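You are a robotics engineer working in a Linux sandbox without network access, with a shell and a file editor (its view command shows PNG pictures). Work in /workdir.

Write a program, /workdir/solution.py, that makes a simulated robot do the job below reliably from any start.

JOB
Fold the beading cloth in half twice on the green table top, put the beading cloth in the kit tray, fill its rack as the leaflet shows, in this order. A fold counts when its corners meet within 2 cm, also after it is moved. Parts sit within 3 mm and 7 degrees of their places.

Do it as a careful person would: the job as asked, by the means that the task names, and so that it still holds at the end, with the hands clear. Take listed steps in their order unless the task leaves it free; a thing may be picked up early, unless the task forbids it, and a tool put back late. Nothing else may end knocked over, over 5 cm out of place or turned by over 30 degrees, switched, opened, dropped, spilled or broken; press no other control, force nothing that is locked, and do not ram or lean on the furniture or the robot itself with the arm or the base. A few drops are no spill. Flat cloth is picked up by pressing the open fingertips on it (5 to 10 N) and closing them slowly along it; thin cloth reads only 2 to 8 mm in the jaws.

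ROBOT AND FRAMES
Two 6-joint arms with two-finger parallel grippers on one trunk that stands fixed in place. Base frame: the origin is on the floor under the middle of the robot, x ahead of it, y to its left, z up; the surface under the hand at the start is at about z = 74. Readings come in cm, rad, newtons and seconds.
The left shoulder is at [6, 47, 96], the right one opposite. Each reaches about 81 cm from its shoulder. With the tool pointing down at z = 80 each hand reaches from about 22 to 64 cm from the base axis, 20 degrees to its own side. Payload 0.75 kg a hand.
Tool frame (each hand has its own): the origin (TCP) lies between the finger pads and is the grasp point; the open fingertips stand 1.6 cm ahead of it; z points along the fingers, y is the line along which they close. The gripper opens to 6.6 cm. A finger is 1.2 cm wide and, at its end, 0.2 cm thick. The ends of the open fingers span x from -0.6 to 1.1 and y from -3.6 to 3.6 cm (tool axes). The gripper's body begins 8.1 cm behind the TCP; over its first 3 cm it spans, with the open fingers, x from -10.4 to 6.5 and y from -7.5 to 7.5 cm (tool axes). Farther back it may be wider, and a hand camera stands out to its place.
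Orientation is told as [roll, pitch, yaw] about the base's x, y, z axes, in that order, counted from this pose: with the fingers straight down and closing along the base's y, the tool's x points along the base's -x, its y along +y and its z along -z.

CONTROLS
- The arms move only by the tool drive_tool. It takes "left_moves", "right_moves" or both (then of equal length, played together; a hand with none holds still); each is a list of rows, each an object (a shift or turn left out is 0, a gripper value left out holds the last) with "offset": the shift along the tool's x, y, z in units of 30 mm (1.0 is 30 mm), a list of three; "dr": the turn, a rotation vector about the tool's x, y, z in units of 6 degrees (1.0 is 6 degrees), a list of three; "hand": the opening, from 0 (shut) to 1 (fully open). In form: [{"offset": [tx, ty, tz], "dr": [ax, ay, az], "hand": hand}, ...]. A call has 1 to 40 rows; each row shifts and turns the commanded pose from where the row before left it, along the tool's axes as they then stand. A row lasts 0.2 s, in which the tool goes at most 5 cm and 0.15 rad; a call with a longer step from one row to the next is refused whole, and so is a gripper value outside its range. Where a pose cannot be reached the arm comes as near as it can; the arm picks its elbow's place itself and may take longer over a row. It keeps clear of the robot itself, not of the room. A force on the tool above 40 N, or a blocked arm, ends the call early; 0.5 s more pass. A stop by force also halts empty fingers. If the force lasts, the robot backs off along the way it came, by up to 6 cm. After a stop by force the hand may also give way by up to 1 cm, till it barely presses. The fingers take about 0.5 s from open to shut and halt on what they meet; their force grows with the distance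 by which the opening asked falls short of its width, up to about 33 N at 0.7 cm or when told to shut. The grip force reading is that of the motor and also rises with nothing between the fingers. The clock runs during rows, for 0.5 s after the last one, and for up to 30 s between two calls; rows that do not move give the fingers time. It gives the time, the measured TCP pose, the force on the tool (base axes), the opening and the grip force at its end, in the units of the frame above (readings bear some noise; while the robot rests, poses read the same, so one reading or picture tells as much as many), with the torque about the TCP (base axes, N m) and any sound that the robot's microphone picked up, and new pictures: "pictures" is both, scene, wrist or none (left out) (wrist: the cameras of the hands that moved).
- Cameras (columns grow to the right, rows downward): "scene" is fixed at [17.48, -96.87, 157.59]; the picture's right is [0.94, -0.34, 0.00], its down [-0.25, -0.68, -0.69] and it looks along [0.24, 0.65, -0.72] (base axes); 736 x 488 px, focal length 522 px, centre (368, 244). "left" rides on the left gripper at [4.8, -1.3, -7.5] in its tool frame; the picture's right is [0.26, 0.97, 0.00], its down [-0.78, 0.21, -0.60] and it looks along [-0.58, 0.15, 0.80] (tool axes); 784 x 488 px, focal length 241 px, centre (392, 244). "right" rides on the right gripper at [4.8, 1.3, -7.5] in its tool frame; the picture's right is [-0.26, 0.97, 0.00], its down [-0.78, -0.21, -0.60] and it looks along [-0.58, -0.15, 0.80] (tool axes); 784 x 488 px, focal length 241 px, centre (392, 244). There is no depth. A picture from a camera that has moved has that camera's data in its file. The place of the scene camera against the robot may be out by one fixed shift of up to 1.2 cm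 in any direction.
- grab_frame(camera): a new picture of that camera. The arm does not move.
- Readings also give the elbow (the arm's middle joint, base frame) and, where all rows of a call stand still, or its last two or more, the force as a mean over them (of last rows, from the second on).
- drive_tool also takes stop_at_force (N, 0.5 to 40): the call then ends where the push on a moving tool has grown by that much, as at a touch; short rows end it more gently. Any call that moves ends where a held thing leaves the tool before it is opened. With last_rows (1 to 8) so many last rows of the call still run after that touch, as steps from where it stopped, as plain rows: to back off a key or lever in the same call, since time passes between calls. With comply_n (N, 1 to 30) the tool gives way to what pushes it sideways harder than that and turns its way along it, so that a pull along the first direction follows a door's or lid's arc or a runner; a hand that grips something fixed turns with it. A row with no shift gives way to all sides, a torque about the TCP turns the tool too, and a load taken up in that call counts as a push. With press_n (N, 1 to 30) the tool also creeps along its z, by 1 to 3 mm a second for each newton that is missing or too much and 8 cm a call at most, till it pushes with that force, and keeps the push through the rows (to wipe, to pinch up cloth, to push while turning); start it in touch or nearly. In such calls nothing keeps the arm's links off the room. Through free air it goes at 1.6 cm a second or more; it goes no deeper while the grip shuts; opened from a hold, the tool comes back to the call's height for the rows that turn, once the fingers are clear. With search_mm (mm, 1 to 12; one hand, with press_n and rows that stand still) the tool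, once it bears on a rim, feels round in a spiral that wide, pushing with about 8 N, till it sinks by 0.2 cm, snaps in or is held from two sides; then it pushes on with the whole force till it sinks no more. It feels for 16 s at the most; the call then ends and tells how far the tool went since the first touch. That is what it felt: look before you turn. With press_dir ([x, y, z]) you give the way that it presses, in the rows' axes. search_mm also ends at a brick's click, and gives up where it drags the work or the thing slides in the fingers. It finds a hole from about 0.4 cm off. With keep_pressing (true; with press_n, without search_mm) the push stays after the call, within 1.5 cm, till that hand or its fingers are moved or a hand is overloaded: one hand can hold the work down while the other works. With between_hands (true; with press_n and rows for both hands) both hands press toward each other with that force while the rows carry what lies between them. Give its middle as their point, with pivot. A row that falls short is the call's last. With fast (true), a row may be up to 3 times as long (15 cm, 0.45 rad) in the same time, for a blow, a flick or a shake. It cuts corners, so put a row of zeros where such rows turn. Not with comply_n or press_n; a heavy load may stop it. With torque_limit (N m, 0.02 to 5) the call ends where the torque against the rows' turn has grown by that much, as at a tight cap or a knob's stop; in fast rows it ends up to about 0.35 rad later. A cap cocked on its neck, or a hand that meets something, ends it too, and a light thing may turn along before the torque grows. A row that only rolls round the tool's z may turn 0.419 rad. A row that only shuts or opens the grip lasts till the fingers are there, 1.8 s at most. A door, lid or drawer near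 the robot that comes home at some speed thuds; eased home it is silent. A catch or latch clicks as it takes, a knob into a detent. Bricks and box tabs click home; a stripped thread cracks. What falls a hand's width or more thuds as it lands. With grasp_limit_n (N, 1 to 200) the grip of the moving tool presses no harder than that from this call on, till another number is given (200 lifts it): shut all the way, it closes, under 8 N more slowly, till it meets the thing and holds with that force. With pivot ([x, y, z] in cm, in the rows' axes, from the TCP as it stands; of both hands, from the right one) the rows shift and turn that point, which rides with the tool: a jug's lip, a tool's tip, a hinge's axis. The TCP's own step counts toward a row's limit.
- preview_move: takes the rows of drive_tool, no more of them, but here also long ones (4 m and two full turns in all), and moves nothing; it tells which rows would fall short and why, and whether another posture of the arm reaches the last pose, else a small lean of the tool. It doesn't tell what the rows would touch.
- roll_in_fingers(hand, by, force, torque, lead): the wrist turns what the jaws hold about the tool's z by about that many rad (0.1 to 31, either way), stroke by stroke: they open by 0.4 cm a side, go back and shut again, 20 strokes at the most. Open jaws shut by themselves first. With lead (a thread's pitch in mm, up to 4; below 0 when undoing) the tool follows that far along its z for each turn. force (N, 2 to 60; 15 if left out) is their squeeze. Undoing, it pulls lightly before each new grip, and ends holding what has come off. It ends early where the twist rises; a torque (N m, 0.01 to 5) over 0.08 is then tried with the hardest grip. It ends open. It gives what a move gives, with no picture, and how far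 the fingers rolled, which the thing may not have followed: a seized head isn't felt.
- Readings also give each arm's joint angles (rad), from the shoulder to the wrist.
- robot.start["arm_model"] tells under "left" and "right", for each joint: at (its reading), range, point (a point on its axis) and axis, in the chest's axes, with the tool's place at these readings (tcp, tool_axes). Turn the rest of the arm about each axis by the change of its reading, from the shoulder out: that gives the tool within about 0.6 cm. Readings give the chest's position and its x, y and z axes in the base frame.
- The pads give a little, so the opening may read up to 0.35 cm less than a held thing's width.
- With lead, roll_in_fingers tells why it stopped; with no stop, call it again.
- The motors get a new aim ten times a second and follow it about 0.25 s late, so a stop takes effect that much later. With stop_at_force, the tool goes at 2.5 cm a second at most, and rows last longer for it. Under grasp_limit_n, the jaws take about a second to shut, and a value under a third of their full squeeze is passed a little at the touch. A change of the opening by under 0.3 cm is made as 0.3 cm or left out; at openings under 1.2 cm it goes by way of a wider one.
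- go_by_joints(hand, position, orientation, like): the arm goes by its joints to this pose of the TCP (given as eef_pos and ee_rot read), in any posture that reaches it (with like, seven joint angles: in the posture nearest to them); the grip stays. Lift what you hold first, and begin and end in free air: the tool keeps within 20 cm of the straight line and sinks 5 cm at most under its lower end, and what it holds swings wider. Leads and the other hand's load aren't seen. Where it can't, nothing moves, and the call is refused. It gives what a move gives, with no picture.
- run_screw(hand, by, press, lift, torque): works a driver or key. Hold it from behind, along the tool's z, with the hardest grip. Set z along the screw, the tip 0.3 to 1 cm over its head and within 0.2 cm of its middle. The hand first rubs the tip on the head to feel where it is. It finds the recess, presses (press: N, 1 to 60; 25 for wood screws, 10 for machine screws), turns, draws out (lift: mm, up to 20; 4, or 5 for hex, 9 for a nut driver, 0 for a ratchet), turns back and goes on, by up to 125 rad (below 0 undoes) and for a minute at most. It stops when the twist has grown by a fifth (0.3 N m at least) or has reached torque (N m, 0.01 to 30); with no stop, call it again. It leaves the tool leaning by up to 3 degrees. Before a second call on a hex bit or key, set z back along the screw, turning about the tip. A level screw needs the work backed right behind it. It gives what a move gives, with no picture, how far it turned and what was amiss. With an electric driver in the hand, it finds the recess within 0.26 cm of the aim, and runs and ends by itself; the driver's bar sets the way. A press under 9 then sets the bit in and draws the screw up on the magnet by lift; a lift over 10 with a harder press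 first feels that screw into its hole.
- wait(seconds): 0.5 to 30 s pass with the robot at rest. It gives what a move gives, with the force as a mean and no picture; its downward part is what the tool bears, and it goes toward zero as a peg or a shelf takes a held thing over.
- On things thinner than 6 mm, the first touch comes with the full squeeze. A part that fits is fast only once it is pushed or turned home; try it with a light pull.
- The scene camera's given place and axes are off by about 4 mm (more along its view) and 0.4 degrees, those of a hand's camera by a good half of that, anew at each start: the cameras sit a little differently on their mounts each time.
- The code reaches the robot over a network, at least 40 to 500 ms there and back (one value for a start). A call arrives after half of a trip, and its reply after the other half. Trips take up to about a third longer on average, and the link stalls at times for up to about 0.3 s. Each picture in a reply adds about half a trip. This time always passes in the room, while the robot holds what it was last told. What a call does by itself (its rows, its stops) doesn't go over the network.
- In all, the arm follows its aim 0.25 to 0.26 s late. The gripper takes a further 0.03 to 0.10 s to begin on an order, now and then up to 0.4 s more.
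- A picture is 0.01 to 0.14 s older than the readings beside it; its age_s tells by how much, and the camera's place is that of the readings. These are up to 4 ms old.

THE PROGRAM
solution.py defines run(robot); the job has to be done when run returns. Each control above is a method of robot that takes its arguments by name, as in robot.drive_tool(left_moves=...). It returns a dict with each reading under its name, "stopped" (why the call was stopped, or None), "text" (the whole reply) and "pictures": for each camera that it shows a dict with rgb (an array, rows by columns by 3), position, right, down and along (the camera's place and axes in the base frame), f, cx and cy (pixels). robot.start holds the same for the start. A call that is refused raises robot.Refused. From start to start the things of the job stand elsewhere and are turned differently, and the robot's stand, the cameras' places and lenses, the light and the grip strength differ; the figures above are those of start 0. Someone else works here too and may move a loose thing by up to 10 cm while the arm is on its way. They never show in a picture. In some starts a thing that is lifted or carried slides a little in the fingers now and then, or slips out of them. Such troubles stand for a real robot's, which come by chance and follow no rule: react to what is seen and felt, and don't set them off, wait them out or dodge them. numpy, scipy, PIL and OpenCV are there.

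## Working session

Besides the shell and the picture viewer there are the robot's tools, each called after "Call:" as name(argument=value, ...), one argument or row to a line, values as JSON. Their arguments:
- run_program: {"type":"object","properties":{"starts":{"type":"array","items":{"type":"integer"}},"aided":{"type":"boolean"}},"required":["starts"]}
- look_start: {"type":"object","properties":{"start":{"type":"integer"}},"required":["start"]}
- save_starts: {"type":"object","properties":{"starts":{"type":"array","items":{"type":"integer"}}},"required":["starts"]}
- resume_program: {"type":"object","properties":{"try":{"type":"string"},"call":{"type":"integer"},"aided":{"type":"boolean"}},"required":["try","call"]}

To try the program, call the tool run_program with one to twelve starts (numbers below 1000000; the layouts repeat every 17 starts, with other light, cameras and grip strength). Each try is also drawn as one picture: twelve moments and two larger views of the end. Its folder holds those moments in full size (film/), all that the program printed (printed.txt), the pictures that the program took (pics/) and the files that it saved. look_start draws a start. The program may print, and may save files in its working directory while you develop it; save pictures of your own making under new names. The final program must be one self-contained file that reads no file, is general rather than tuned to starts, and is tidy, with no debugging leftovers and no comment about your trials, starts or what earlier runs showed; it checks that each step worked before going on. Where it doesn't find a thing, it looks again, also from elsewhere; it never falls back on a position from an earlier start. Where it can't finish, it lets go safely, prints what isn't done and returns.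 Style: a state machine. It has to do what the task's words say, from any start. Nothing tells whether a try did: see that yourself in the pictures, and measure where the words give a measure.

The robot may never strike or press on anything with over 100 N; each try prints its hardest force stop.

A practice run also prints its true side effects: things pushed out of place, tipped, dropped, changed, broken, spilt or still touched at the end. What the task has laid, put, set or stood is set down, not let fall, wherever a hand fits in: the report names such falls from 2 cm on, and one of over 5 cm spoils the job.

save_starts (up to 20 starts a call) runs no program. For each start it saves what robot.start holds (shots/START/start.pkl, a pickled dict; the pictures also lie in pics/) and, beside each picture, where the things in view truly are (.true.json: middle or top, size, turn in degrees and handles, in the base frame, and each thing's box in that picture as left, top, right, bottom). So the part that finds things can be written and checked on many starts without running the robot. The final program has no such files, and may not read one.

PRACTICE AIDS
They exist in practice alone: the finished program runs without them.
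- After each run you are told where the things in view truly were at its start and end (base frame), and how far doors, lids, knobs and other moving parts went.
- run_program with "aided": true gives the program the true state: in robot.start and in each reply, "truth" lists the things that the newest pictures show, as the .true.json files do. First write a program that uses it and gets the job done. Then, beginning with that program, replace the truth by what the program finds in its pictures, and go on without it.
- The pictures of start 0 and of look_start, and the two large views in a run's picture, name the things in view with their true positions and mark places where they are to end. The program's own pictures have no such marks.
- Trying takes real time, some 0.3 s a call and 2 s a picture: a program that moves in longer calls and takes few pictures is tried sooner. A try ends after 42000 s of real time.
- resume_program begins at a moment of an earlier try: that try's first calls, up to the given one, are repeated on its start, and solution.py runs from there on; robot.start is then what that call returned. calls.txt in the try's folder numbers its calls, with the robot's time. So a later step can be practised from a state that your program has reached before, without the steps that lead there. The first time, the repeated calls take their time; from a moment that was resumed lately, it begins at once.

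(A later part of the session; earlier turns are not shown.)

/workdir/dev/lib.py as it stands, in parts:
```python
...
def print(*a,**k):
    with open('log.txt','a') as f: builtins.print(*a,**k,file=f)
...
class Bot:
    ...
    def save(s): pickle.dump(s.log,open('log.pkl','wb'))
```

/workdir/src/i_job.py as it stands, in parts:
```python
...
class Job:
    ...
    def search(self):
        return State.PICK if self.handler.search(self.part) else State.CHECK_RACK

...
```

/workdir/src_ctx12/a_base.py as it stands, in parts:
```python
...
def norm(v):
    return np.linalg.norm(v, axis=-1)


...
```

```bash
cd /workdir; ls runs/052_start9021 runs/052_start9021/film | head -40; cat > chk.py <<'E'
import numpy as np, itertools
# start: corners, tray middle, tray turn, parts
D={
9010:([[39.1,-28.4,74.7],[40.0,-28.5,74.9],[40.0,-29.2,75.3],[39.7,-28.7,74.6]],[46.1,-35.6],-89,[[33.5,-25.8,77.8],[33.5,-29.7,77.8],[33.6,-33.6,77.8],[33.6,-37.3,77.8],[33.6,-41.0,77.5],[33.7,-41.0,79.7],[33.6,-45.3,76.3]]),
9011:([[41.0,-28.3,74.8],[41.3,-28.6,74.9],[41.1,-29.1,75.1],[41.3,-28.7,74.6]],[46,-35.5],-90,[[33.5,-25.5,77.8],[33.5,-29.5,77.8],[33.5,-33.2,77.8],[33.5,-36.9,77.8],[33.6,-40.7,77.5],[33.5,-40.8,79.7],[33.5,-45.1,76.3]]),
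9012:([[35.4,-22.7,74.8],[35.7,-22.8,74.9],[36.2,-23.3,75.1],[36.0,-23.4,74.6]],[41.1,-30.4],-90,[[28.6,-20.3,77.8],[28.6,-24.2,77.8],[28.6,-28.1,77.8],[28.6,-31.8,77.8],[28.6,-35.5,77.5],[28.5,-35.5,79.7],[28.5,-39.8,76.3]]),
9013:([[40.6,-27.4,74.8],[40.8,-27.7,74.9],[40.7,-28.5,75.2],[41.0,-27.8,74.6]],[46.1,-35.5],-90,[[33.6,-25.6,77.8],[33.6,-29.5,77.8],[33.6,-33.4,77.8],[33.7,-37.0,77.8],[33.7,-40.8,77.5],[33.7,-40.8,79.7],[33.6,-45.1,76.3]]),
9014:([[40.9,-27.9,74.8],[41.0,-28.0,74.9],[41.0,-28.4,75.1],[41.3,-28.3,74.6]],[46.1,-35.5],-90,[[33.6,-25.5,77.8],[33.6,-29.5,77.8],[33.5,-33.4,77.8],[33.5,-37.1,77.8],[33.6,-40.9,77.5],[33.6,-40.8,79.7],[33.6,-45.2,76.3]]),
9015:([[40.3,-27.4,74.8],[40.4,-28.0,75.0],[40.3,-28.7,75.1],[40.7,-27.7,74.6]],[45.9,-35.6],-89,[[33.4,-25.7,77.8],[33.3,-29.7,77.8],[33.5,-33.6,77.8],[33.5,-37.3,77.8],[33.5,-41.1,77.5],[33.5,-41.0,79.7],[33.5,-45.3,76.3]]),
9016:([[46.5,-22.0,74.8],[46.6,-22.3,74.9],[46.4,-22.9,75.0],[46.8,-22.6,74.6]],[51.1,-30.6],-90,[[38.6,-20.6,77.8],[38.5,-24.6,77.8],[38.7,-28.5,77.8],[38.6,-32.2,77.8],[38.6,-36.0,77.5],[38.7,-35.8,79.7],[38.7,-40.2,76.3]]),
9017:([[40.8,-28.7,74.8],[41.0,-29.0,74.9],[41.1,-29.5,75.1],[41.2,-29.3,74.6]],[46,-35.6],-90,[[33.5,-25.5,77.8],[33.5,-29.5,77.8],[33.5,-33.4,77.8],[33.6,-37.1,77.8],[33.5,-40.9,77.5],[33.6,-40.9,79.7],[33.5,-45.2,76.3]]),
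9018:([[41.0,-27.5,74.8],[41.4,-27.7,74.9],[41.3,-28.2,75.2],[41.4,-28.1,74.6]],[46,-35.5],-90,[[33.5,-25.5,77.8],[33.4,-29.4,77.8],[33.5,-33.4,77.8],[33.5,-37.0,77.8],[33.4,-40.7,77.5],[33.5,-40.8,79.7],[33.5,-45.0,76.3]]),
9019:([[40.0,-29.1,74.8],[39.9,-29.1,74.9],[39.8,-29.7,75.1],[40.5,-29.7,74.6]],[46,-35.5],-90,[[33.5,-25.6,77.8],[33.4,-29.5,77.8],[33.6,-33.3,77.8],[33.6,-37.0,77.8],[33.5,-40.8,77.5],[33.6,-40.8,79.7],[33.6,-45.1,76.3]]),
9020:([[46.0,-18.4,74.7],[45.5,-19.2,74.9],[45.4,-19.8,75.3],[46.5,-18.5,74.6]],[51,-25.6],-90,[[38.5,-15.5,77.8],[38.5,-19.6,77.8],[38.5,-23.4,77.8],[38.5,-27.1,77.8],[38.6,-30.8,77.5],[38.4,-30.8,79.7],[38.5,-35.1,76.3]]),
9021:([[44.4,-27.7,74.8],[44.8,-28.1,74.9],[44.7,-28.5,75.1],[44.8,-28.5,74.6]],[49.7,-36.2],-93,[[37.8,-25.4,77.8],[37.7,-29.3,77.8],[37.4,-33.3,77.8],[37.2,-36.9,77.9],[36.9,-40.6,77.5],[36.9,-40.6,79.7],[36.8,-44.9,76.3]]),
}
Y=[9.91,6.02,2.135,-1.555,-5.23,-5.23,-9.49]; Z=[77.8]*4+[77.5,79.7,76.3]
for s,(c,m,t,P) in D.items():
    c=np.array(c); sp=max(np.linalg.norm(a-b) for a,b in itertools.combinations(c,2))
    best=None
    for dt in np.linspace(-.5,.5,11):
        a=np.radians(t+90+dt); R=np.array([[np.cos(a),-np.sin(a)],[np.sin(a),np.cos(a)]])
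        due=np.array([[*(m+R@[-12.47,y]),z] for y,z in zip(Y,Z)]); e=np.linalg.norm(np.array(P)-due,axis=1)
        if best is None or e.max()<best.max(): best=e
    print(s,'corners %.2f'%sp,'parts',best.round(2))
E
python3 chk.py
```

```text
runs/052_start9021:
calls.txt
film
film.png
pics
printed.txt
solution.py

runs/052_start9021/film:
00_0s.png
01_20s.png
02_47s.png
03_85s.png
04_112s.png
05_144s.png
06_185s.png
07_234s.png
08_294s.png
09_409s.png
10_510s.png
11_610s.png
9010 corners 1.35 parts [0.04 0.08 0.03 0.06 0.1  0.07 0.15]
9011 corners 0.86 parts [0.08 0.06 0.15 0.14 0.08 0.09 0.13]
9012 corners 1.04 parts [0.14 0.11 0.07 0.05 0.03 0.09 0.05]
9013 corners 1.17 parts [0.02 0.02 0.03 0.1  0.08 0.08 0.1 ]
9014 corners 0.60 parts [0.16 0.05 0.12 0.14 0.12 0.06 0.17]
9015 corners 1.33 parts [0.14 0.07 0.09 0.05 0.14 0.04 0.09]
9016 corners 0.93 parts [0.13 0.11 0.08 0.04 0.14 0.09 0.08]
9017 corners 0.91 parts [0.16 0.06 0.04 0.08 0.11 0.14 0.15]
9018 corners 0.86 parts [0.08 0.15 0.07 0.04 0.12 0.09 0.03]
9019 corners 0.90 parts [0.02 0.12 0.11 0.1  0.06 0.08 0.1 ]
9020 corners 1.84 parts [0.14 0.13 0.05 0.04 0.12 0.11 0.1 ]
9021 corners 0.92 parts [0.16 0.15 0.02 0.14 0.07 0.07 0.13]
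```

View /workdir/runs/052_start9021/film.png

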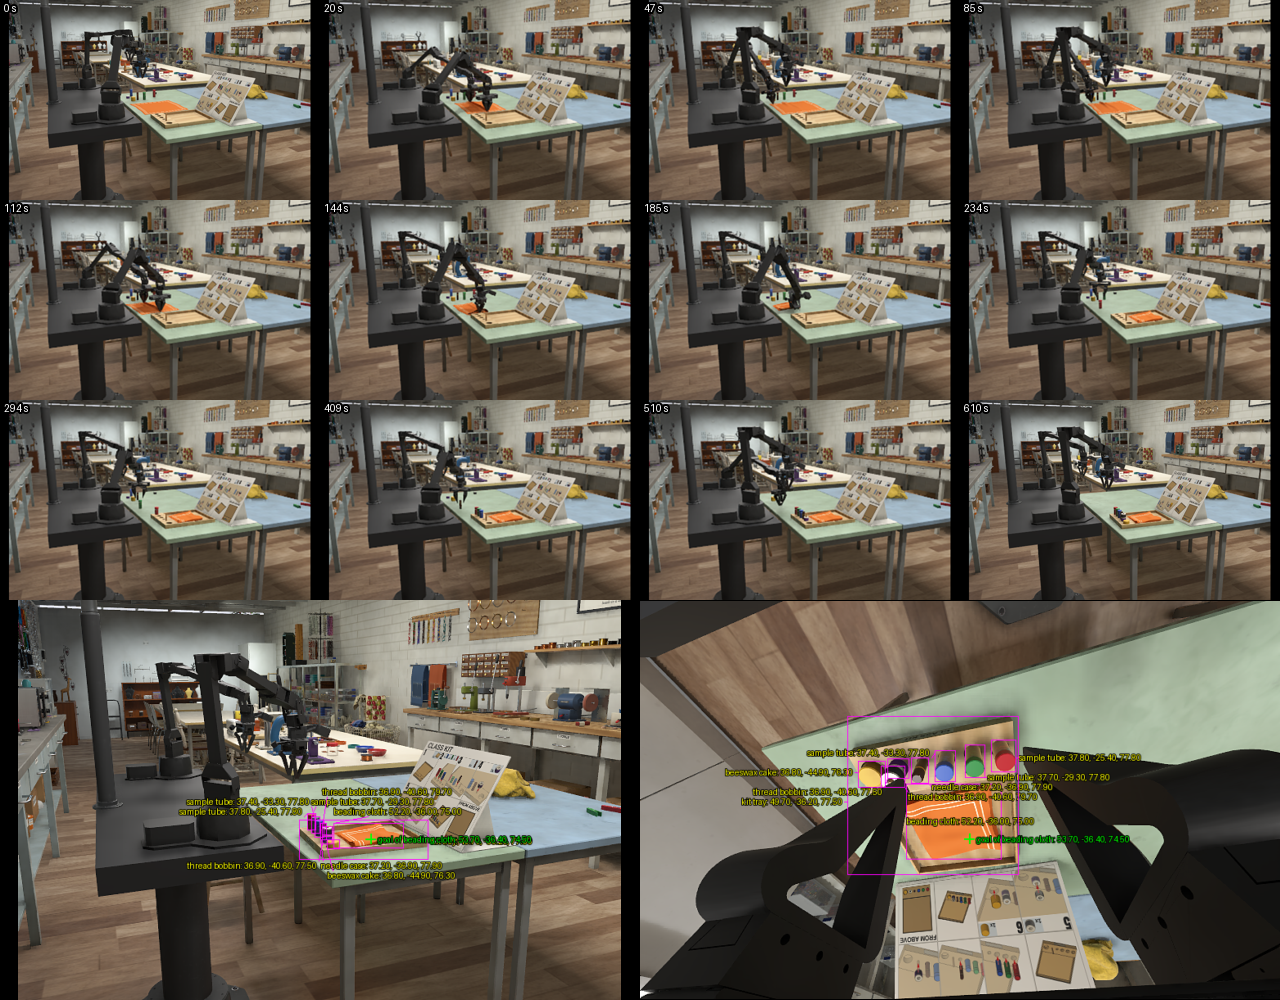

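```bash
cd /workdir; ls runs/052_start9010/pics | tail -6; python3 - <<'E'
import glob, cv2, numpy as np
tiles=[]
for s in range(9010,9022):
    f=sorted(glob.glob(f'runs/052_start{s}/pics/*right.png'))
    im=cv2.imread(f[-1]); print(s,f[-1],im.shape)
    im=im[0:420,150:630].copy(); cv2.putText(im,str(s),(5,25),0,0.8,(255,255,255),2); tiles.append(im)
cv2.imwrite('v/end052.png',np.vstack([np.hstack(tiles[i:i+4]) for i in (0,4,8)]))
E
```

```text
274_right.json
274_right.png
279_right.json
279_right.png
280_right.json
280_right.png
9010 runs/052_start9010/pics/280_right.png (488, 784, 3)
9011 runs/052_start9011/pics/278_right.png (488, 784, 3)
9012 runs/052_start9012/pics/294_right.png (488, 784, 3)
9013 runs/052_start9013/pics/288_right.png (488, 784, 3)
9014 runs/052_start9014/pics/286_right.png (488, 784, 3)
9015 runs/052_start9015/pics/282_right.png (488, 784, 3)
9016 runs/052_start9016/pics/292_right.png (488, 784, 3)
9017 runs/052_start9017/pics/286_right.png (488, 784, 3)
9018 runs/052_start9018/pics/323_right.png (488, 784, 3)
9019 runs/052_start9019/pics/296_right.png (488, 784, 3)
9020 runs/052_start9020/pics/319_right.png (488, 784, 3)
9021 runs/052_start9021/pics/324_right.png (488, 784, 3)
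```

View /workdir/v/end052.png

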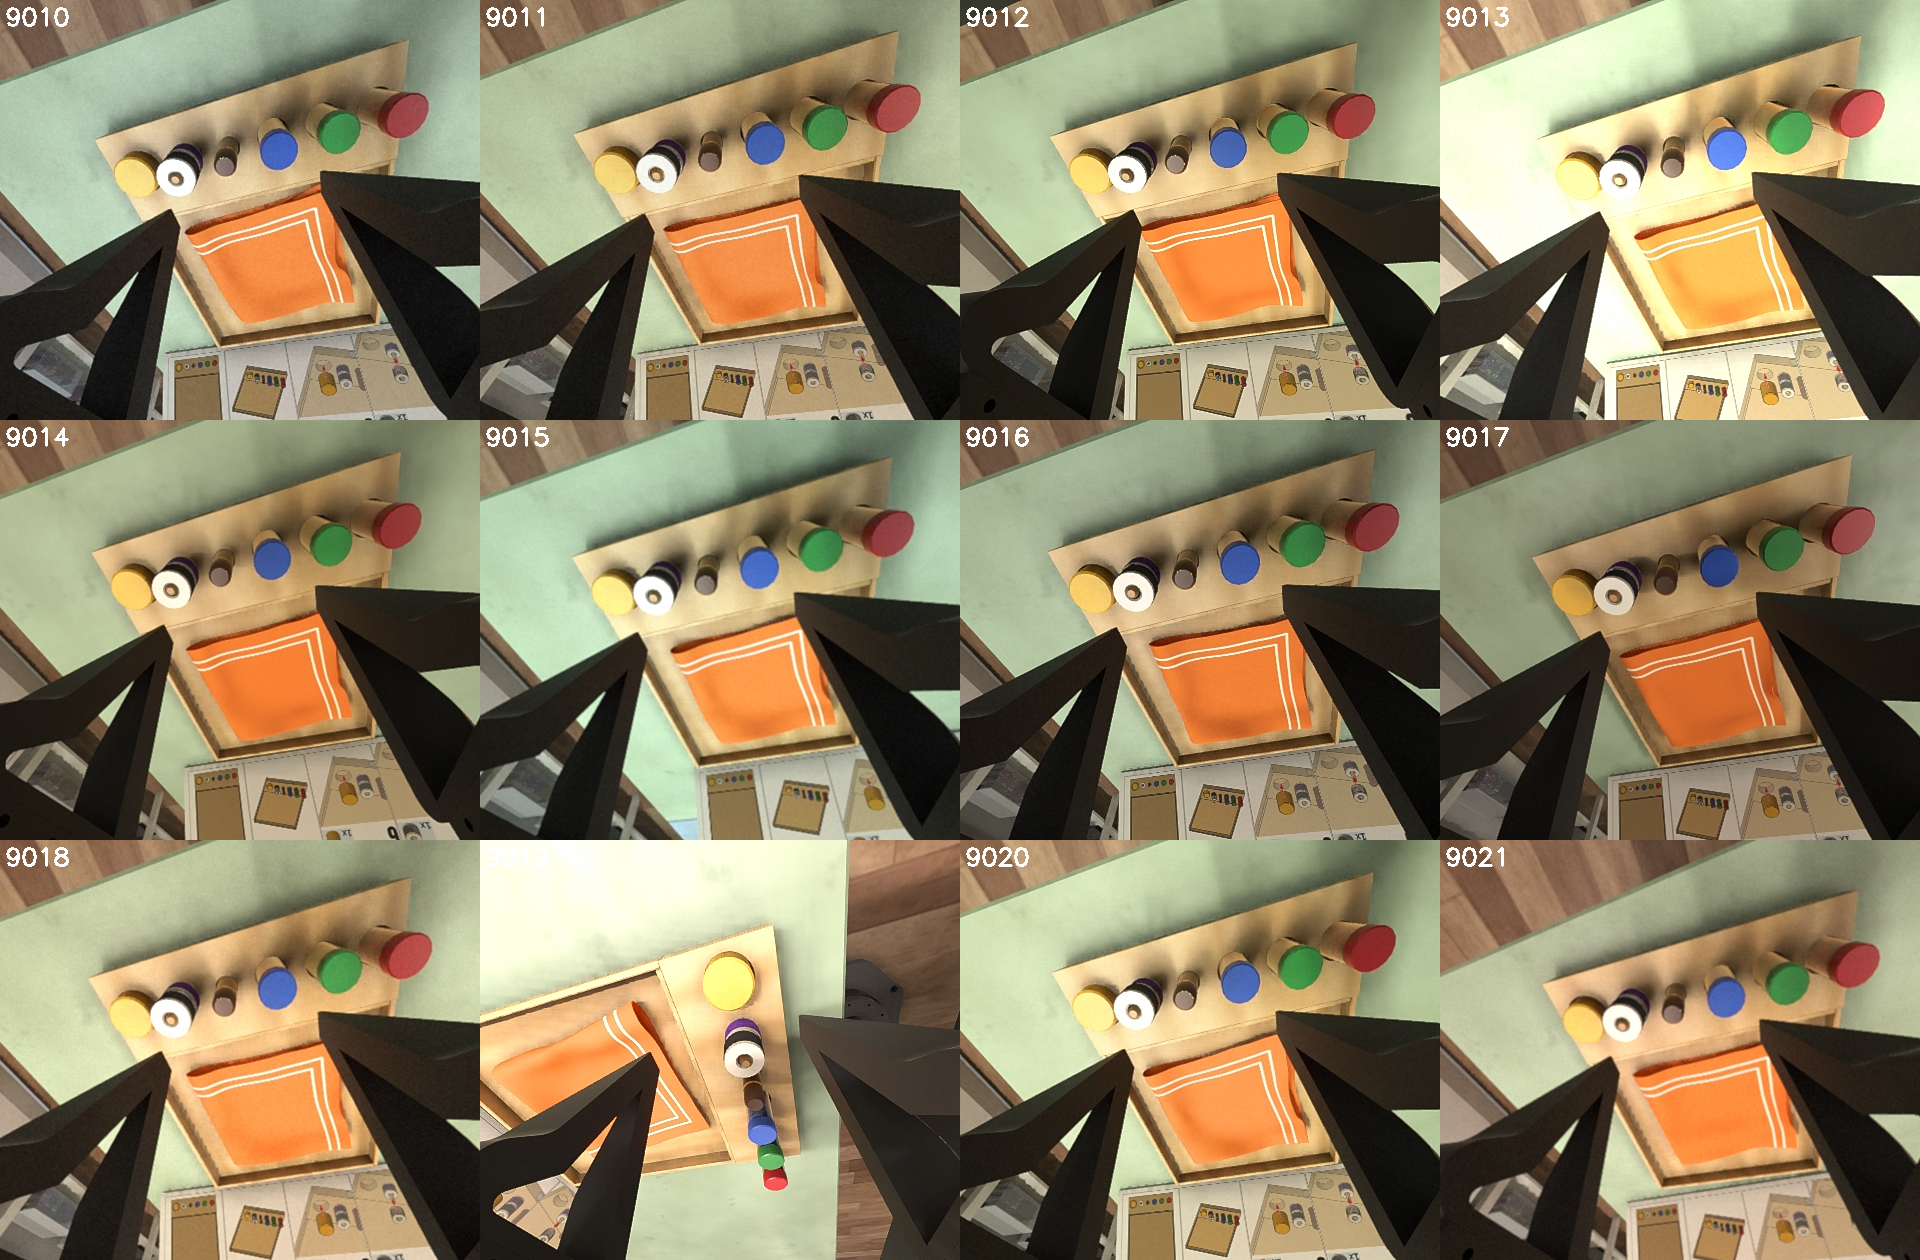

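```bash
cd /workdir; cp solution.py final_052.py; cp -r src src_ctx13; cat cs.py; for r in 040 041 042 043 044 045 046 047 048 049 050 051; do python3 cs.py $r 2>/dev/null | awk '$3==10 || $3==11 || $3==6'; done
```

```text
import sys,re,glob,numpy as np
for d in sorted(sum([glob.glob(f'runs/{r}_start*') for r in sys.argv[1:]],[])):
    out=[];st='';res={}
    for l in open(d+'/log.txt'):
        if l.startswith('STATE') and 'INSPECT' not in l: st=l.split()[1][:4]
        m=re.match(r'look(\d) TRUE (\[\[.*\]\])',l)
        if m:
            c=np.array(eval(m.group(2)))[:,:2]; D=np.linalg.norm(c[:,None]-c,axis=2)
            if m.group(1)=='1': out.append('%s %.1f/%.1f'%(st,*np.sort(D[np.triu_indices(4,1)])[:2]))
            if m.group(1)=='2': out.append('%s %.1f'%(st,D.max())+(' (%.1f,%.1f)'%tuple(c[[1,2]].mean(0)-c[3]) if st=='SECO' else ''))
    s=int(d.split('start')[1]); print(d[5:8],s,s%17,*out)
040 4006 11 FIRS 1.0/1.1 SECO 1.7 (-0.2,1.4) MAKE 1.7 STOW 1.0
040 5004 6 FIRS 0.9/0.9 SECO 1.5 (0.1,1.3) MAKE 1.5 STOW 0.8
040 5008 10 FIRS 0.9/1.1 SECO 1.3 (-0.2,1.0) MAKE 1.3 STOW 0.8
040 5009 11 FIRS 0.5/0.7 SECO 1.2 (0.0,1.0) MAKE 1.2 STOW 0.5
041 4006 11
041 5009 11 FIRS 0.9/1.0
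041 5026 11
041 5043 11 FIRS 1.0/1.1
041 5060 11 FIRS 0.7/0.9
042 6012 11 FIRS 0.8/1.0 SECO 1.7 (-0.3,1.4) MAKE 1.7 STOW 0.8
042 6029 11 FIRS 0.9/1.1 SECO 1.0 (-0.0,0.6) MAKE 1.0 STOW 1.3
043 6007 6 FIRS 0.8/0.9 SECO 1.6 (-0.1,1.4) MAKE 1.6 STOW 0.9
043 6011 10
047 6011 10 FIRS 0.9/1.0 SECO 1.9 (-0.4,1.7) MAKE 2.0 STOW 1.4
047 7014 10 FIRS 0.9/1.0 SECO 1.1 (-0.5,0.7) MAKE 1.0 STOW 1.0
047 7015 11 FIRS 0.7/1.0 SECO 1.8 (0.4,1.5) MAKE 1.7 STOW 0.8
047 7031 10 FIRS 1.0/1.1 SECO 1.5 (-0.1,1.2) MAKE 1.5 STOW 0.9
047 7048 10 FIRS 0.9/0.9 SECO 1.6 (-0.4,1.3) MAKE 1.6 STOW 1.0
048 8000 10
048 8001 11 FIRS 0.9/1.0 SECO 1.0 (0.0,0.5) MAKE 1.1 STOW 1.1
048 8013 6 FIRS 0.9/1.0 SECO 0.9 (-0.3,0.3) MAKE 0.9 MAKE 0.8 STOW 1.2
048 8017 10 FIRS 0.9/1.0 SECO 1.0 (0.0,0.5) MAKE 0.9 STOW 1.1
048 8018 11 FIRS 0.8/1.1 SECO 0.9 (-0.1,0.4) MAKE 0.9 STOW 1.1
049 8000 10
050 8000 10 FIRS 1.2/1.3 SECO 1.3 (-0.6,0.3) MAKE 1.2 STOW 1.7
051 8034 10 FIRS 0.9/1.0 SECO 2.1 (-0.9,1.5) MAKE 2.0 STOW 1.8
```

```bash
cd /workdir; grep -n -v "view \|settle\|held\|found\|is_at" runs/051_start8034/log.txt | sed -n 1,95p | cut -c1-230
```

```text
1:STATE CALIBRATE 
2:  [1] t0.9 w2 n1 l [ 39.92  28.21 105.74] 0.69 F-2.4 T0.09 o6.59 g0.1 r [ 34.92  -3.87 100.43] -1.09 F0.1 T-0.00 o6.59 g0.1 pictures 
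3:STATE FIND_TRAY 
6:  [2] t5.2 w6 n12 l [33.23 20.26 96.39] 0.14 F2.7 T0.03 o6.59 g0.1 r [ 28.04 -26.9   96.08] 0.42 F0.7 T0.05 o6.59 g0.0 pictures 
9:tray score 414 [ 34.91 -25.88   0.  ]
10:tray score 245 [34.86 12.42  0.07]
11:tray score 217 [35.84  2.3   0.21]
12:tray score 201 [ 57.7  -18.64   0.  ]
14:table [59.41  7.63  0.  ] tray [ 34.9  -25.79  -0.01]
15:STATE FIRST_FOLD 
16:  [3] t10.0 w11 n13 l [50.02 23.19 87.75] -0.00 F0.2 T-0.15 o4.21 g0.0 r [51.28 -4.95 87.48] 0.30 F-0.6 T0.11 o4.21 g0.0 pictures 
19:own left [65.33 27.1  74.1 ] [33.16 24.58 74.1 ] [ True  True] [49.39 24.01 74.1 ]
20:own right [68.54 -4.45 74.1 ] [36.19 -4.52 74.1 ] [ True False] [52.37 -4.73 74.1 ]
21:  [4] t11.6 w13 n2 l [49.26 23.62 86.93] -0.68 F-1.7 T0.12 o4.21 g0.0 r [52.45 -5.2  87.8 ] -0.35 F1.8 T-0.11 o4.21 g0.0 pictures 
24:own left [33.27 24.49 74.1 ] [65.42 27.23 74.1 ] [ True  True] [49.5  24.02 74.1 ]
25:own right [68.33 -4.4  74.1 ] [36.33 -3.56 74.1 ] [ True False] [52.31 -4.68 74.1 ]
26:  [5] t14.6 w15 n9 l [50.1  24.14 77.3 ] 0.61 F1.6 T-0.04 o4.21 g0.0 r [52.12 -4.91 76.84] -0.06 F0.7 T-0.10 o4.21 g0.1 
28:  [6] t16.4 w17 n5 l [49.28 23.99 76.77] -0.03 F1.7 T-0.03 o4.21 g0.1 r [52.28 -5.53 76.63] 0.56 F3.0 T-0.07 o4.21 g0.0 
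30:  [7] t18.2 w20 n5 l [49.31 23.97 75.67] -0.01 F6.1 T0.08 o4.21 g0.1 r [52.74 -5.12 75.9 ] -0.07 F6.6 T0.05 o4.21 g0.1 press_n press_dir 
31:  [8] t20.1 w26 n6 l [49.34 23.96 75.64] 0.10 F12.3 T0.22 o4.21 g0.1 r [52.97 -4.91 75.9 ] -0.44 F10.1 T-0.08 o4.21 g0.5 press_n press_dir comply_n 
32:  [9] t23.5 w38 n13 l [49.42 23.91 75.66] 0.27 F8.6 T0.13 o0.27 g5.4 r [52.99 -4.69 75.93] -0.54 F10.0 T-0.13 o0.31 g5.0 press_n press_dir pictures 
34:EVEN left 28.2 0.6
36:EVEN right 28.4 -0.4
37:  [10] t29.8 w60 n26 l [26.51 17.9  87.65] -0.11 F3.5 T0.12 o0.27 g4.7 r [ 25.89 -10.84  87.66] 0.11 F3.0 T-0.05 o0.27 g4.7 
38:  [11] t34.2 w77 n18 l [47.51 17.75 76.65] -0.78 F2.2 T-0.06 o0.27 g4.7 r [ 48.19 -10.6   76.23] 0.59 F3.1 T0.04 o0.27 g4.0 
39:  [12] t37.0 w84 n10 l [50.18 18.09 81.74] -2.22 F-4.4 T-0.08 o4.21 g0.0 r [ 50.68 -10.56  81.11] 2.12 F-4.8 T0.06 o4.21 g0.1 
40:  [13] t39.0 w86 n6 l [43.48 18.03 86.82] -0.44 F-2.0 T0.03 o4.21 g0.0 r [ 44.46 -10.55  88.  ] -0.54 F-3.7 T-0.01 o4.21 g0.1 
41:STATE INSPECT_CLOTH 
42:  [14] t41.3 w88 n8 l [38.74 14.92 91.85] 1.06 F-3.0 T0.11 o4.21 g0.0 r [39.76 -6.88 92.99] -0.88 F-4.3 T-0.10 o4.21 g0.2 pictures 
45:CLOTH 1 [17.   32.74] 16.1 16.4 504 [41.84  4.11 74.3 ] [42.2   3.84 74.  ] [1 1 1 1]
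46:look1 TRUE [[33.6, 21.2, 74.2], [34.0, -11.2, 74.3], [34.3, -12.0, 74.1], [34.0, 20.3, 74.1]] 75.6 0.53
47:STATE SECOND_FOLD 
48:  [15] t43.7 w90 n5 l [30.46 29.09 95.74] 0.04 F0.5 T-0.02 o4.21 g0.0 r [44.16 -9.92 85.09] 0.90 F2.4 T0.09 o4.21 g0.1 
49:  [16] t44.6 w91 n1 r [44.16 -9.84 81.64] 3.21 F2.3 T0.02 o4.8 g0.0 
50:  [17] t46.4 w92 n5 r [44.17 -9.71 78.81] 3.41 F2.7 T0.11 o4.8 g0.1 
52:  [18] t48.1 w93 n5 r [43.44 -9.99 76.94] 2.30 F2.9 T0.12 o4.8 g0.0 
54:  [19] t49.7 w95 n4 r [43.46 -9.95 75.71] 2.40 F12.2 T0.38 o4.84 g0.4 press_n press_dir 
55:  [20] t51.7 w102 n6 r [43.46 -9.95 75.7 ] 2.06 F13.2 T-0.06 o4.84 g0.3 press_n press_dir comply_n 
56:  [21] t55.9 w118 n17 r [44.16 -8.02 75.74] 2.20 F12.4 T-0.11 o0.27 g27.8 press_n press_dir 
57:  [22] t59.6 w133 n15 r [ 43.61 -11.97  87.33] -0.90 F-0.4 T-0.10 o0.27 g28.0 pictures 
59:  [23] t62.0 w141 n7 r [42.18 -3.23 83.29] 2.99 F1.2 T-0.03 o0.27 g28.2 pictures 
61:  [24] t64.2 w149 n6 r [42.82  2.1  79.34] 15.49 F2.1 T0.10 o0.27 g28.4 
62:  [25] t65.6 w154 n3 r [42.8   4.14 78.38] 21.68 F2.5 T0.17 o0.27 g27.8 
63:  [26] t66.8 w159 n2 r [42.99  4.44 77.25] 23.50 F3.7 T0.14 o0.27 g28.3 
64:LAID [0.14 0.12 1.75] [ 0.23 -0.26 -0.16] bite 4.27
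65:  [27] t69.6 w169 n10 r [42.48  6.23 82.39] 29.57 F-3.8 T-0.01 o3.55 g0.1 
66:STATE INSPECT_CLOTH 
67:  [28] t71.5 w175 n6 r [41.19 -0.74 91.87] 12.77 F-1.8 T-0.08 o6.59 g0.0 pictures 
69:CLOTH 2 [16.88 17.46] 16.7 15.4 261 [41.04  2.31 74.8 ] [41.49  0.41 74.  ] [1 1 0 1]
70:look2 TRUE [[33.5, 8.8, 74.2], [33.1, 9.8, 74.4], [32.9, 9.1, 74.6], [33.9, 7.9, 74.1]] 76.5 0.29
71:STATE MAKE_ROOM 
72:  [29] t75.3 w177 n14 l [39.85  4.9  77.74] -14.82 F2.9 T-0.12 o0.0 g21.9 r [ 31.3  -29.1   95.25] 0.47 F-2.0 T-0.08 o6.59 g0.1 
73:  [30] t77.3 w179 n6 l [39.87  4.85 75.96] -14.93 F3.0 T-0.11 o0.0 g22.1 press_n press_dir 
74:  [31] t80.4 w190 n12 l [40.02 13.41 75.74] -17.33 F7.4 T-0.08 o0.0 g22.4 press_n press_dir 
75:  [32] t83.7 w194 n12 l [31.12 29.63 95.25] 0.88 F0.3 T0.07 o0.0 g22.2 
76:STATE INSPECT_CLOTH 
77:  [33] t87.2 w197 n14 r [40.8  10.7  92.36] 39.61 F0.2 T0.05 o6.59 g0.0 pictures 
79:CLOTH 2 [16.69 17.47] 16.7 16.1 258 [40.95 11.84 74.8 ] [41.04 12.57 74.8 ] [1 0 0 1]
80:look2 TRUE [[33.4, 18.2, 74.2], [33.0, 19.2, 74.4], [32.8, 18.5, 74.6], [33.7, 17.3, 74.1]] 76.5 0.28
81:STATE STOW 
82:  [34] t89.5 w198 n6 r [42.36  2.13 80.85] 37.00 F2.2 T0.08 o4.02 g0.1 
83:  [35] t91.4 w199 n6 r [41.89  1.97 76.99] 36.56 F4.0 T0.07 o4.02 g0.1 
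85:  [36] t93.2 w201 n5 r [41.85  2.01 76.93] 36.81 F0.7 T0.04 o4.02 g0.1 
87:  [37] t94.9 w202 n5 r [42.06  2.16 76.71] 37.25 F10.6 T0.24 o3.98 g0.0 press_n press_dir 
88:  [38] t96.4 w203 n4 r [42.6   2.74 76.71] 37.18 F7.3 T0.06 o3.98 g0.1 press_n press_dir 
89:  [39] t100.2 w215 n15 r [42.75  4.33 75.76] 37.57 F7.3 T-0.03 o1.05 g25.8 press_n press_dir 
90:  [40] t102.2 w222 n6 r [42.21  4.09 75.86] 36.74 F-5.2 T-0.04 o1.05 g26.0 
91:  [41] t106.1 w239 n16 r [ 54.73 -15.13  81.04] 36.67 F1.4 T-0.02 o0.97 g24.0 
92:  [42] t108.7 w249 n9 r [ 54.21 -27.88  78.74] 36.95 F-3.2 T0.03 o0.97 g24.0 
93:  [43] t110.7 w257 n6 r [ 54.75 -32.92  77.3 ] 22.43 F-4.1 T-0.05 o0.97 g23.6 
94:  [44] t113.2 w263 n9 r [ 54.51 -34.83  84.04] 22.42 F-3.0 T-0.04 o3.63 g0.0 
95:STATE INSPECT_CLOTH 
96:  [45] t115.1 w265 n6 r [ 54.14 -25.99  94.32] -0.32 F-1.4 T-0.06 o6.59 g0.0 pictures 
98:CLOTH 2 [16.82 17.22] 17.0 16.3 263 [ 53.93 -25.69  75.3 ] [ 54.94 -25.47  74.  ] [0 0 1 0]
99:look2 TRUE [[46.9, -17.9, 74.8], [46.5, -17.2, 74.9], [46.0, -18.1, 75.1], [47.1, -18.9, 74.6]] 77.4 0.27
100:STATE NEXT_PART 
101:STATE SEARCH red tube
102:  [46] t118.5 w268 n12 l [29.92 31.15 97.09] 1.60 F-3.9 T0.10 o6.59 g0.1 r [ 31.06 -29.38  95.97] -0.65 F1.2 T0.04 o6.59 g0.0 pictures 
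105:STATE PICK red tube
106:PREVIEW every row is in reach
107:  [47] t123.1 w273 n11 l [44.51 34.84 84.92] -0.45 F3.4 T-0.02 o4.6 g0.0 pictures 
110:  [48] t126.0 w276 n5 l [43.99 35.56 83.92] -0.41 F2.6 T0.05 o4.6 g0.0 pictures 
114:  [49] t127.7 w278 n4 l [44.34 35.31 79.32] -0.11 F2.5 T0.05 o4.6 g0.1 pictures 
116:AT red tube left [ 0.27 -0.04 -0.21] 0.67 lean 0
117:  [50] t129.4 w279 n2 l [44.37 35.29 79.26] 0.30 F4.5 T0.02 o2.22 g28.2 
118:STATE NEXT_PART red tube
119:STATE SET_DOWN red tube
120:PREVIEW every row is in reach
121:  [51] t134.4 w285 n20 l [36.14 -0.23 82.14] 0.23 F3.0 T-0.02 o2.18 g28.3 pictures 
125:  [52] t136.1 w286 n3 l [36.32 -0.4  80.2 ] 0.41 F1.8 T-0.06 o2.18 g28.6 
126:  [53] t138.5 w289 n8 l [36.33 -0.44 79.36] 0.31 F5.6 T-0.05 o2.18 g28.1 press_n press_dir 
127:  [54] t140.2 w290 n5 l [36.33 -0.44 79.36] 0.31 F5.1 T-0.03 o2.18 g28.2 press_n press_dir 
128:STOOD red tube [36.11  0.04 74.09] [-0.42 -0.26]
129:  [55] t141.6 w291 n2 l [36.18 -0.38 78.9 ] 0.05 F1.2 T-0.04 o6.36 g0.1 
130:  [56] t143.6 w293 n6 l [35.82  0.12 84.59] -0.29 F-4.0 T-0.05 o6.36 g0.1 pictures 
```

```bash
cd /workdir; cat > t70.py <<'E'
import re,glob,numpy as np
np.set_printoptions(precision=2,suppress=True,linewidth=200)
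rows=[]
for d in sorted(glob.glob('runs/0[345]*_start*')):
    if int(d[5:8])<36: continue
    try: L=open(d+'/log.txt').read().split('\n')
    except: continue
    idx=[i for i,l in enumerate(L) if l.startswith('STATE SECOND_FOLD')]
    if len(idx)!=1: continue
    i=idx[0]
    pre=[l for l in L[:i] if l.startswith('look1 TRUE')]
    post=[l for l in L[i:] if l.startswith('look2 TRUE')]
    laid=[l for l in L[i:] if l.startswith('LAID')]
    if not(pre and post and laid): continue
    C=lambda l: np.array(eval(re.search(r'\[\[.*\]\]',l).group(0)))
    c0,c1,c2=C(pre[-1]),C(post[0]),C(post[-1])
    j=next(k for k in range(i,len(L)) if L[k].startswith('LAID'))
    P=lambda l: np.array(re.search(r' r \[(.*?)\]',l).group(1).split(),float)
    mv=[l for l in L[i:j] if l.startswith('  [')]
    k=next(k for k,l in enumerate(mv) if 'comply_n' in l)
    a,b,e=P(mv[k]),P(mv[k+1]),P(mv[-1])
    lean=float(re.search(r' r \[.*?\] (\S+)',mv[-1]).group(1))
    lx=np.array(re.search(r'LAID \[(.*?)\]',laid[0]).group(1).split(),float)
    bite=float(laid[0].split('bite')[1])
    E=lambda c:(c[[1,2]].mean(0)-c[[0,3]].mean(0))[:2]
    u=c0[0]-c0[1]; u=u/np.linalg.norm(u); ah=np.array([u[1],-u[0],0])
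    s=int(d.split('start')[1])
    rows.append([int(d[5:8]),s%17,(a-c0[[1,2]].mean(0))@ah,(b-a)@ah,lx[0],lx[1],lean,bite,e[0]-c1[[0,3]].mean(0)[0],*E(c1),*E(c2),len([l for l in L if l.startswith('STATE MAKE')]), (b-a)@u])
R=np.array(rows); np.save('f2.npy',R)
print('run lay  grip slide laidx laidy lean bite endgrip ex ey fx fy make inward'); print(len(R))
print(R.mean(0)); print(R.std(0))
for l in range(17):
    m=R[:,1]==l
    print(l,m.sum(),R[m][:,2:].mean(0))
def reg(cols,y,m=slice(None)):
    X=np.c_[np.ones(len(R)),R[:,cols]][m]; Y=R[m,y]; w=np.linalg.lstsq(X,Y,rcond=None)[0]; r=Y-X@w
    print(cols,'->',y,w,'+-',np.sqrt(np.diag(np.linalg.inv(X.T@X)))*r.std(),'sd %.2f -> %.2f'%(Y.std(),r.std()))
reg([2,3,4,6],9); reg([3,4,6],9); reg([2,3,8],9); reg([3],9); reg([5,6,7],10); reg([5,6,7],10,R[:,0]>=48); reg([9],11); reg([10],12); reg([10,13],12)
E
python3 t70.py
```

```text
run lay  grip slide laidx laidy lean bite endgrip ex ey fx fy make inward
79
[44.39  8.11  9.11  0.59  0.02  0.01  5.36  4.14  9.08  0.07  0.31 -0.12 -0.36  1.06  1.78]
[4.41 4.67 0.2  0.12 0.15 0.13 7.56 0.08 0.26 0.3  0.41 0.29 0.33 0.4  0.12]
0 5 [ 9.09  0.51  0.03 -0.06 -0.06  4.11  9.08  0.01  0.01 -0.15 -0.57  1.2   1.82]
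1 4 [ 8.78  0.63  0.05  0.13  0.61  4.13  9.04  0.37  0.44  0.19 -0.29  1.25  1.75]
2 5 [ 9.03  0.61  0.07 -0.03 -0.    4.09  9.12  0.48  0.41  0.26 -0.28  1.    1.88]
3 4 [ 8.76  0.61  0.02 -0.07  0.54  4.07  9.11  0.21  0.53 -0.09 -0.26  1.    1.78]
4 3 [ 9.54  0.5   0.16 -0.03  1.81  4.12  9.15  0.02  0.15 -0.1  -0.62  1.33  1.77]
5 5 [ 8.97  0.61  0.11 -0.06  0.32  4.12  8.94  0.04  0.02 -0.05 -0.44  1.2   1.76]
6 3 [ 9.16  0.61 -0.05 -0.09 11.14  4.17  8.93  0.02  0.55 -0.37 -0.32  1.33  1.73]
7 4 [ 9.24  0.5   0.08  0.    0.56  4.09  9.45  0.24 -0.05  0.09 -0.64  1.25  1.83]
8 3 [ 9.36  0.44  0.04  0.01  0.6   4.24  9.23  0.    0.05 -0.18 -0.47  1.33  1.7 ]
9 5 [ 9.21  0.46  0.04  0.04 -0.14  4.15  9.11  0.13 -0.07 -0.05 -0.65  1.2   1.76]
10 9 [ 9.2   0.75  0.06 -0.09 21.91  4.15  8.97 -0.26  0.58 -0.51 -0.12  1.    1.95]
11 10 [ 9.15  0.64 -0.03  0.11 11.52  4.14  9.15  0.1   0.62 -0.15 -0.19  1.    1.62]
12 4 [ 8.91  0.46  0.04  0.04  0.44  4.12  9.01  0.13  0.39  0.03 -0.3   0.    1.63]
13 5 [ 9.11  0.59 -0.28  0.15 11.58  4.2   8.64 -0.13  0.54 -0.28 -0.13  1.    1.92]
14 3 [ 9.01  0.74  0.08 -0.02  0.08  4.18  9.13  0.12  0.15 -0.07 -0.43  1.    1.8 ]
15 4 [ 9.31  0.49  0.06 -0.04  0.93  4.1   9.32 -0.09  0.01 -0.25 -0.56  1.25  1.77]
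16 3 [ 9.02  0.68  0.03  0.08 -0.1   4.16  9.11  0.18  0.25 -0.02 -0.45  1.    1.85]
[2, 3, 4, 6] -> 9 [ 4.25 -0.47  0.33  0.32 -0.02] +- [1.39 0.15 0.27 0.18 0.  ] sd 0.30 -> 0.24
[3, 4, 6] -> 9 [-0.2   0.66  0.23 -0.02] +- [0.15 0.27 0.19 0.  ] sd 0.30 -> 0.25
[2, 3, 8] -> 9 [ 1.86 -0.88 -0.15  0.7 ] +- [1.2  0.12 0.19 0.09] sd 0.30 -> 0.20
[3] -> 9 [ 0.11 -0.07] +- [0.17 0.28] sd 0.30 -> 0.30
[5, 6, 7] -> 10 [ 0.7   0.58  0.03 -0.13] +- [2.06 0.31 0.01 0.5 ] sd 0.41 -> 0.36
[5, 6, 7] -> 10 [-5.94  0.51 -0.    1.51] +- [3.82 0.72 0.01 0.93] sd 0.32 -> 0.28
[9] -> 11 [-0.19  0.9 ] +- [0.01 0.05] sd 0.29 -> 0.12
[10] -> 12 [-0.58  0.71] +- [0.02 0.04] sd 0.33 -> 0.15
[10, 13] -> 12 [-0.52  0.7  -0.05] +- [0.05 0.04 0.04] sd 0.33 -> 0.15
```

```bash
cd /workdir; head -c 1500 runs/052_start9021/calls.txt; echo; sed -n 1,60p runs/052_start9021/calls.txt | cut -c1-120; ls runs/052_start9021/pics | grep png | head -60 | tr '\n' ' '
```

```text
1 0.8 s drive_tool
2 4.5 s drive_tool
3 9.1 s drive_tool
4 11.7 s drive_tool
5 13.4 s drive_tool
6 15.0 s drive_tool
7 16.9 s drive_tool
8 20.2 s drive_tool
9 24.4 s drive_tool
10 26.1 s drive_tool
11 30.0 s drive_tool
12 32.9 s drive_tool
13 34.8 s drive_tool
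14 37.0 s drive_tool
15 40.2 s drive_tool
16 42.1 s drive_tool
17 44.9 s drive_tool
18 46.8 s drive_tool
19 48.7 s drive_tool
20 51.8 s drive_tool
21 53.6 s drive_tool
22 57.7 s drive_tool
23 59.1 s drive_tool
24 61.8 s drive_tool
25 63.6 s drive_tool
26 65.3 s drive_tool
27 67.0 s drive_tool
28 68.8 s drive_tool
29 72.6 s drive_tool
30 76.9 s drive_tool
31 78.5 s drive_tool
32 82.4 s drive_tool
33 85.4 s drive_tool
34 87.3 s drive_tool
35 89.0 s drive_tool
36 92.1 s drive_tool
37 94.0 s drive_tool
38 98.0 s drive_tool
39 99.5 s drive_tool
40 102.1 s drive_tool
41 104.0 s drive_tool
42 105.6 s drive_tool
43 107.3 s drive_tool
44 109.2 s drive_tool
45 112.5 s drive_tool
46 118.2 s drive_tool
47 122.4 s drive_tool
48 125.1 s drive_tool
49 127.0 s drive_tool
50 129.2 s drive_tool
51 132.0 s drive_tool
52 132.8 s drive_tool
53 134.5 s drive_tool
54 136.2 s drive_tool
55 137.6 s drive_tool
56 139.5 s drive_tool
57 143.6 s drive_tool
58 146.8 s drive_tool
59 149.1 s drive_tool
60 151.2 s drive_tool
61 152.5 s drive_tool
62 153.5 s drive_tool
63 156.2 s drive_tool
64 158.0 s drive_tool
65 161.7 s drive_tool
66 163.5 s drive_tool
67 165.4 s drive_tool
68 169.0 s drive_tool
69 172.1 s drive_tool
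70 174.1 s drive_tool
71 176.0 s 
1 0.8 s drive_tool
2 4.5 s drive_tool
3 9.1 s drive_tool
4 11.7 s drive_tool
5 13.4 s drive_tool
6 15.0 s drive_tool
7 16.9 s drive_tool
8 20.2 s drive_tool
9 24.4 s drive_tool
10 26.1 s drive_tool
11 30.0 s drive_tool
12 32.9 s drive_tool
13 34.8 s drive_tool
14 37.0 s drive_tool
15 40.2 s drive_tool
16 42.1 s drive_tool
17 44.9 s drive_tool
18 46.8 s drive_tool
19 48.7 s drive_tool
20 51.8 s drive_tool
21 53.6 s drive_tool
22 57.7 s drive_tool
23 59.1 s drive_tool
24 61.8 s drive_tool
25 63.6 s drive_tool
26 65.3 s drive_tool
27 67.0 s drive_tool
28 68.8 s drive_tool
29 72.6 s drive_tool
30 76.9 s drive_tool
31 78.5 s drive_tool
32 82.4 s drive_tool
33 85.4 s drive_tool
34 87.3 s drive_tool
35 89.0 s drive_tool
36 92.1 s drive_tool
37 94.0 s drive_tool
38 98.0 s drive_tool
39 99.5 s drive_tool
40 102.1 s drive_tool
41 104.0 s drive_tool
42 105.6 s drive_tool
43 107.3 s drive_tool
44 109.2 s drive_tool
45 112.5 s drive_tool
46 118.2 s drive_tool
47 122.4 s drive_tool
48 125.1 s drive_tool
49 127.0 s drive_tool
50 129.2 s drive_tool
51 132.0 s drive_tool
52 132.8 s drive_tool
53 134.5 s drive_tool
54 136.2 s drive_tool
55 137.6 s drive_tool
56 139.5 s drive_tool
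57 143.6 s drive_tool
58 146.8 s drive_tool
59 149.1 s drive_tool
60 151.2 s drive_tool
000_left.png 000_right.png 000_scene.png 001_left.png 001_right.png 001_scene.png 002_left.png 002_right.png 003_left.png 003_right.png 010_left.png 010_right.png 015_left.png 015_right.png 022_left.png 022_right.png 028_left.png 028_right.png 030_left.png 030_right.png 031_left.png 031_right.png 039_left.png 039_right.png 044_left.png 044_right.png 051_left.png 051_right.png 052_left.png 052_right.png 054_left.png 054_right.png 061_left.png 061_right.png 068_left.png 068_right.png 079_right.png 080_right.png 086_right.png 092_right.png 107_right.png 108_left.png 108_right.png 110_left.png 112_left.png 113_left.png 114_left.png 117_left.png 123_left.png 125_left.png 125_right.png 127_right.png 128_right.png 129_right.png 132_right.png 133_right.png 135_right.png 136_right.png 137_right.png 141_right.png 
```

```bash
cd /workdir; python3 - <<'E'
import cv2, numpy as np
d='runs/052_start9021/pics/'
names=['003','010','015','022','028','031','039','044','051','054','061','068']
T=[]
for n in names:
    r=[]
    for s in ('left','right'):
        im=cv2.resize(cv2.imread(d+f'{n}_{s}.png'),None,fx=.4,fy=.4,interpolation=cv2.INTER_AREA); cv2.putText(im,n+s[0],(5,20),0,.6,(255,255,255),2); r.append(im)
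    T.append(np.hstack(r))
cv2.imwrite('v/a.png',np.vstack([np.hstack(T[i:i+3]) for i in range(0,12,3)]))
E
```

```text
(no output)
```

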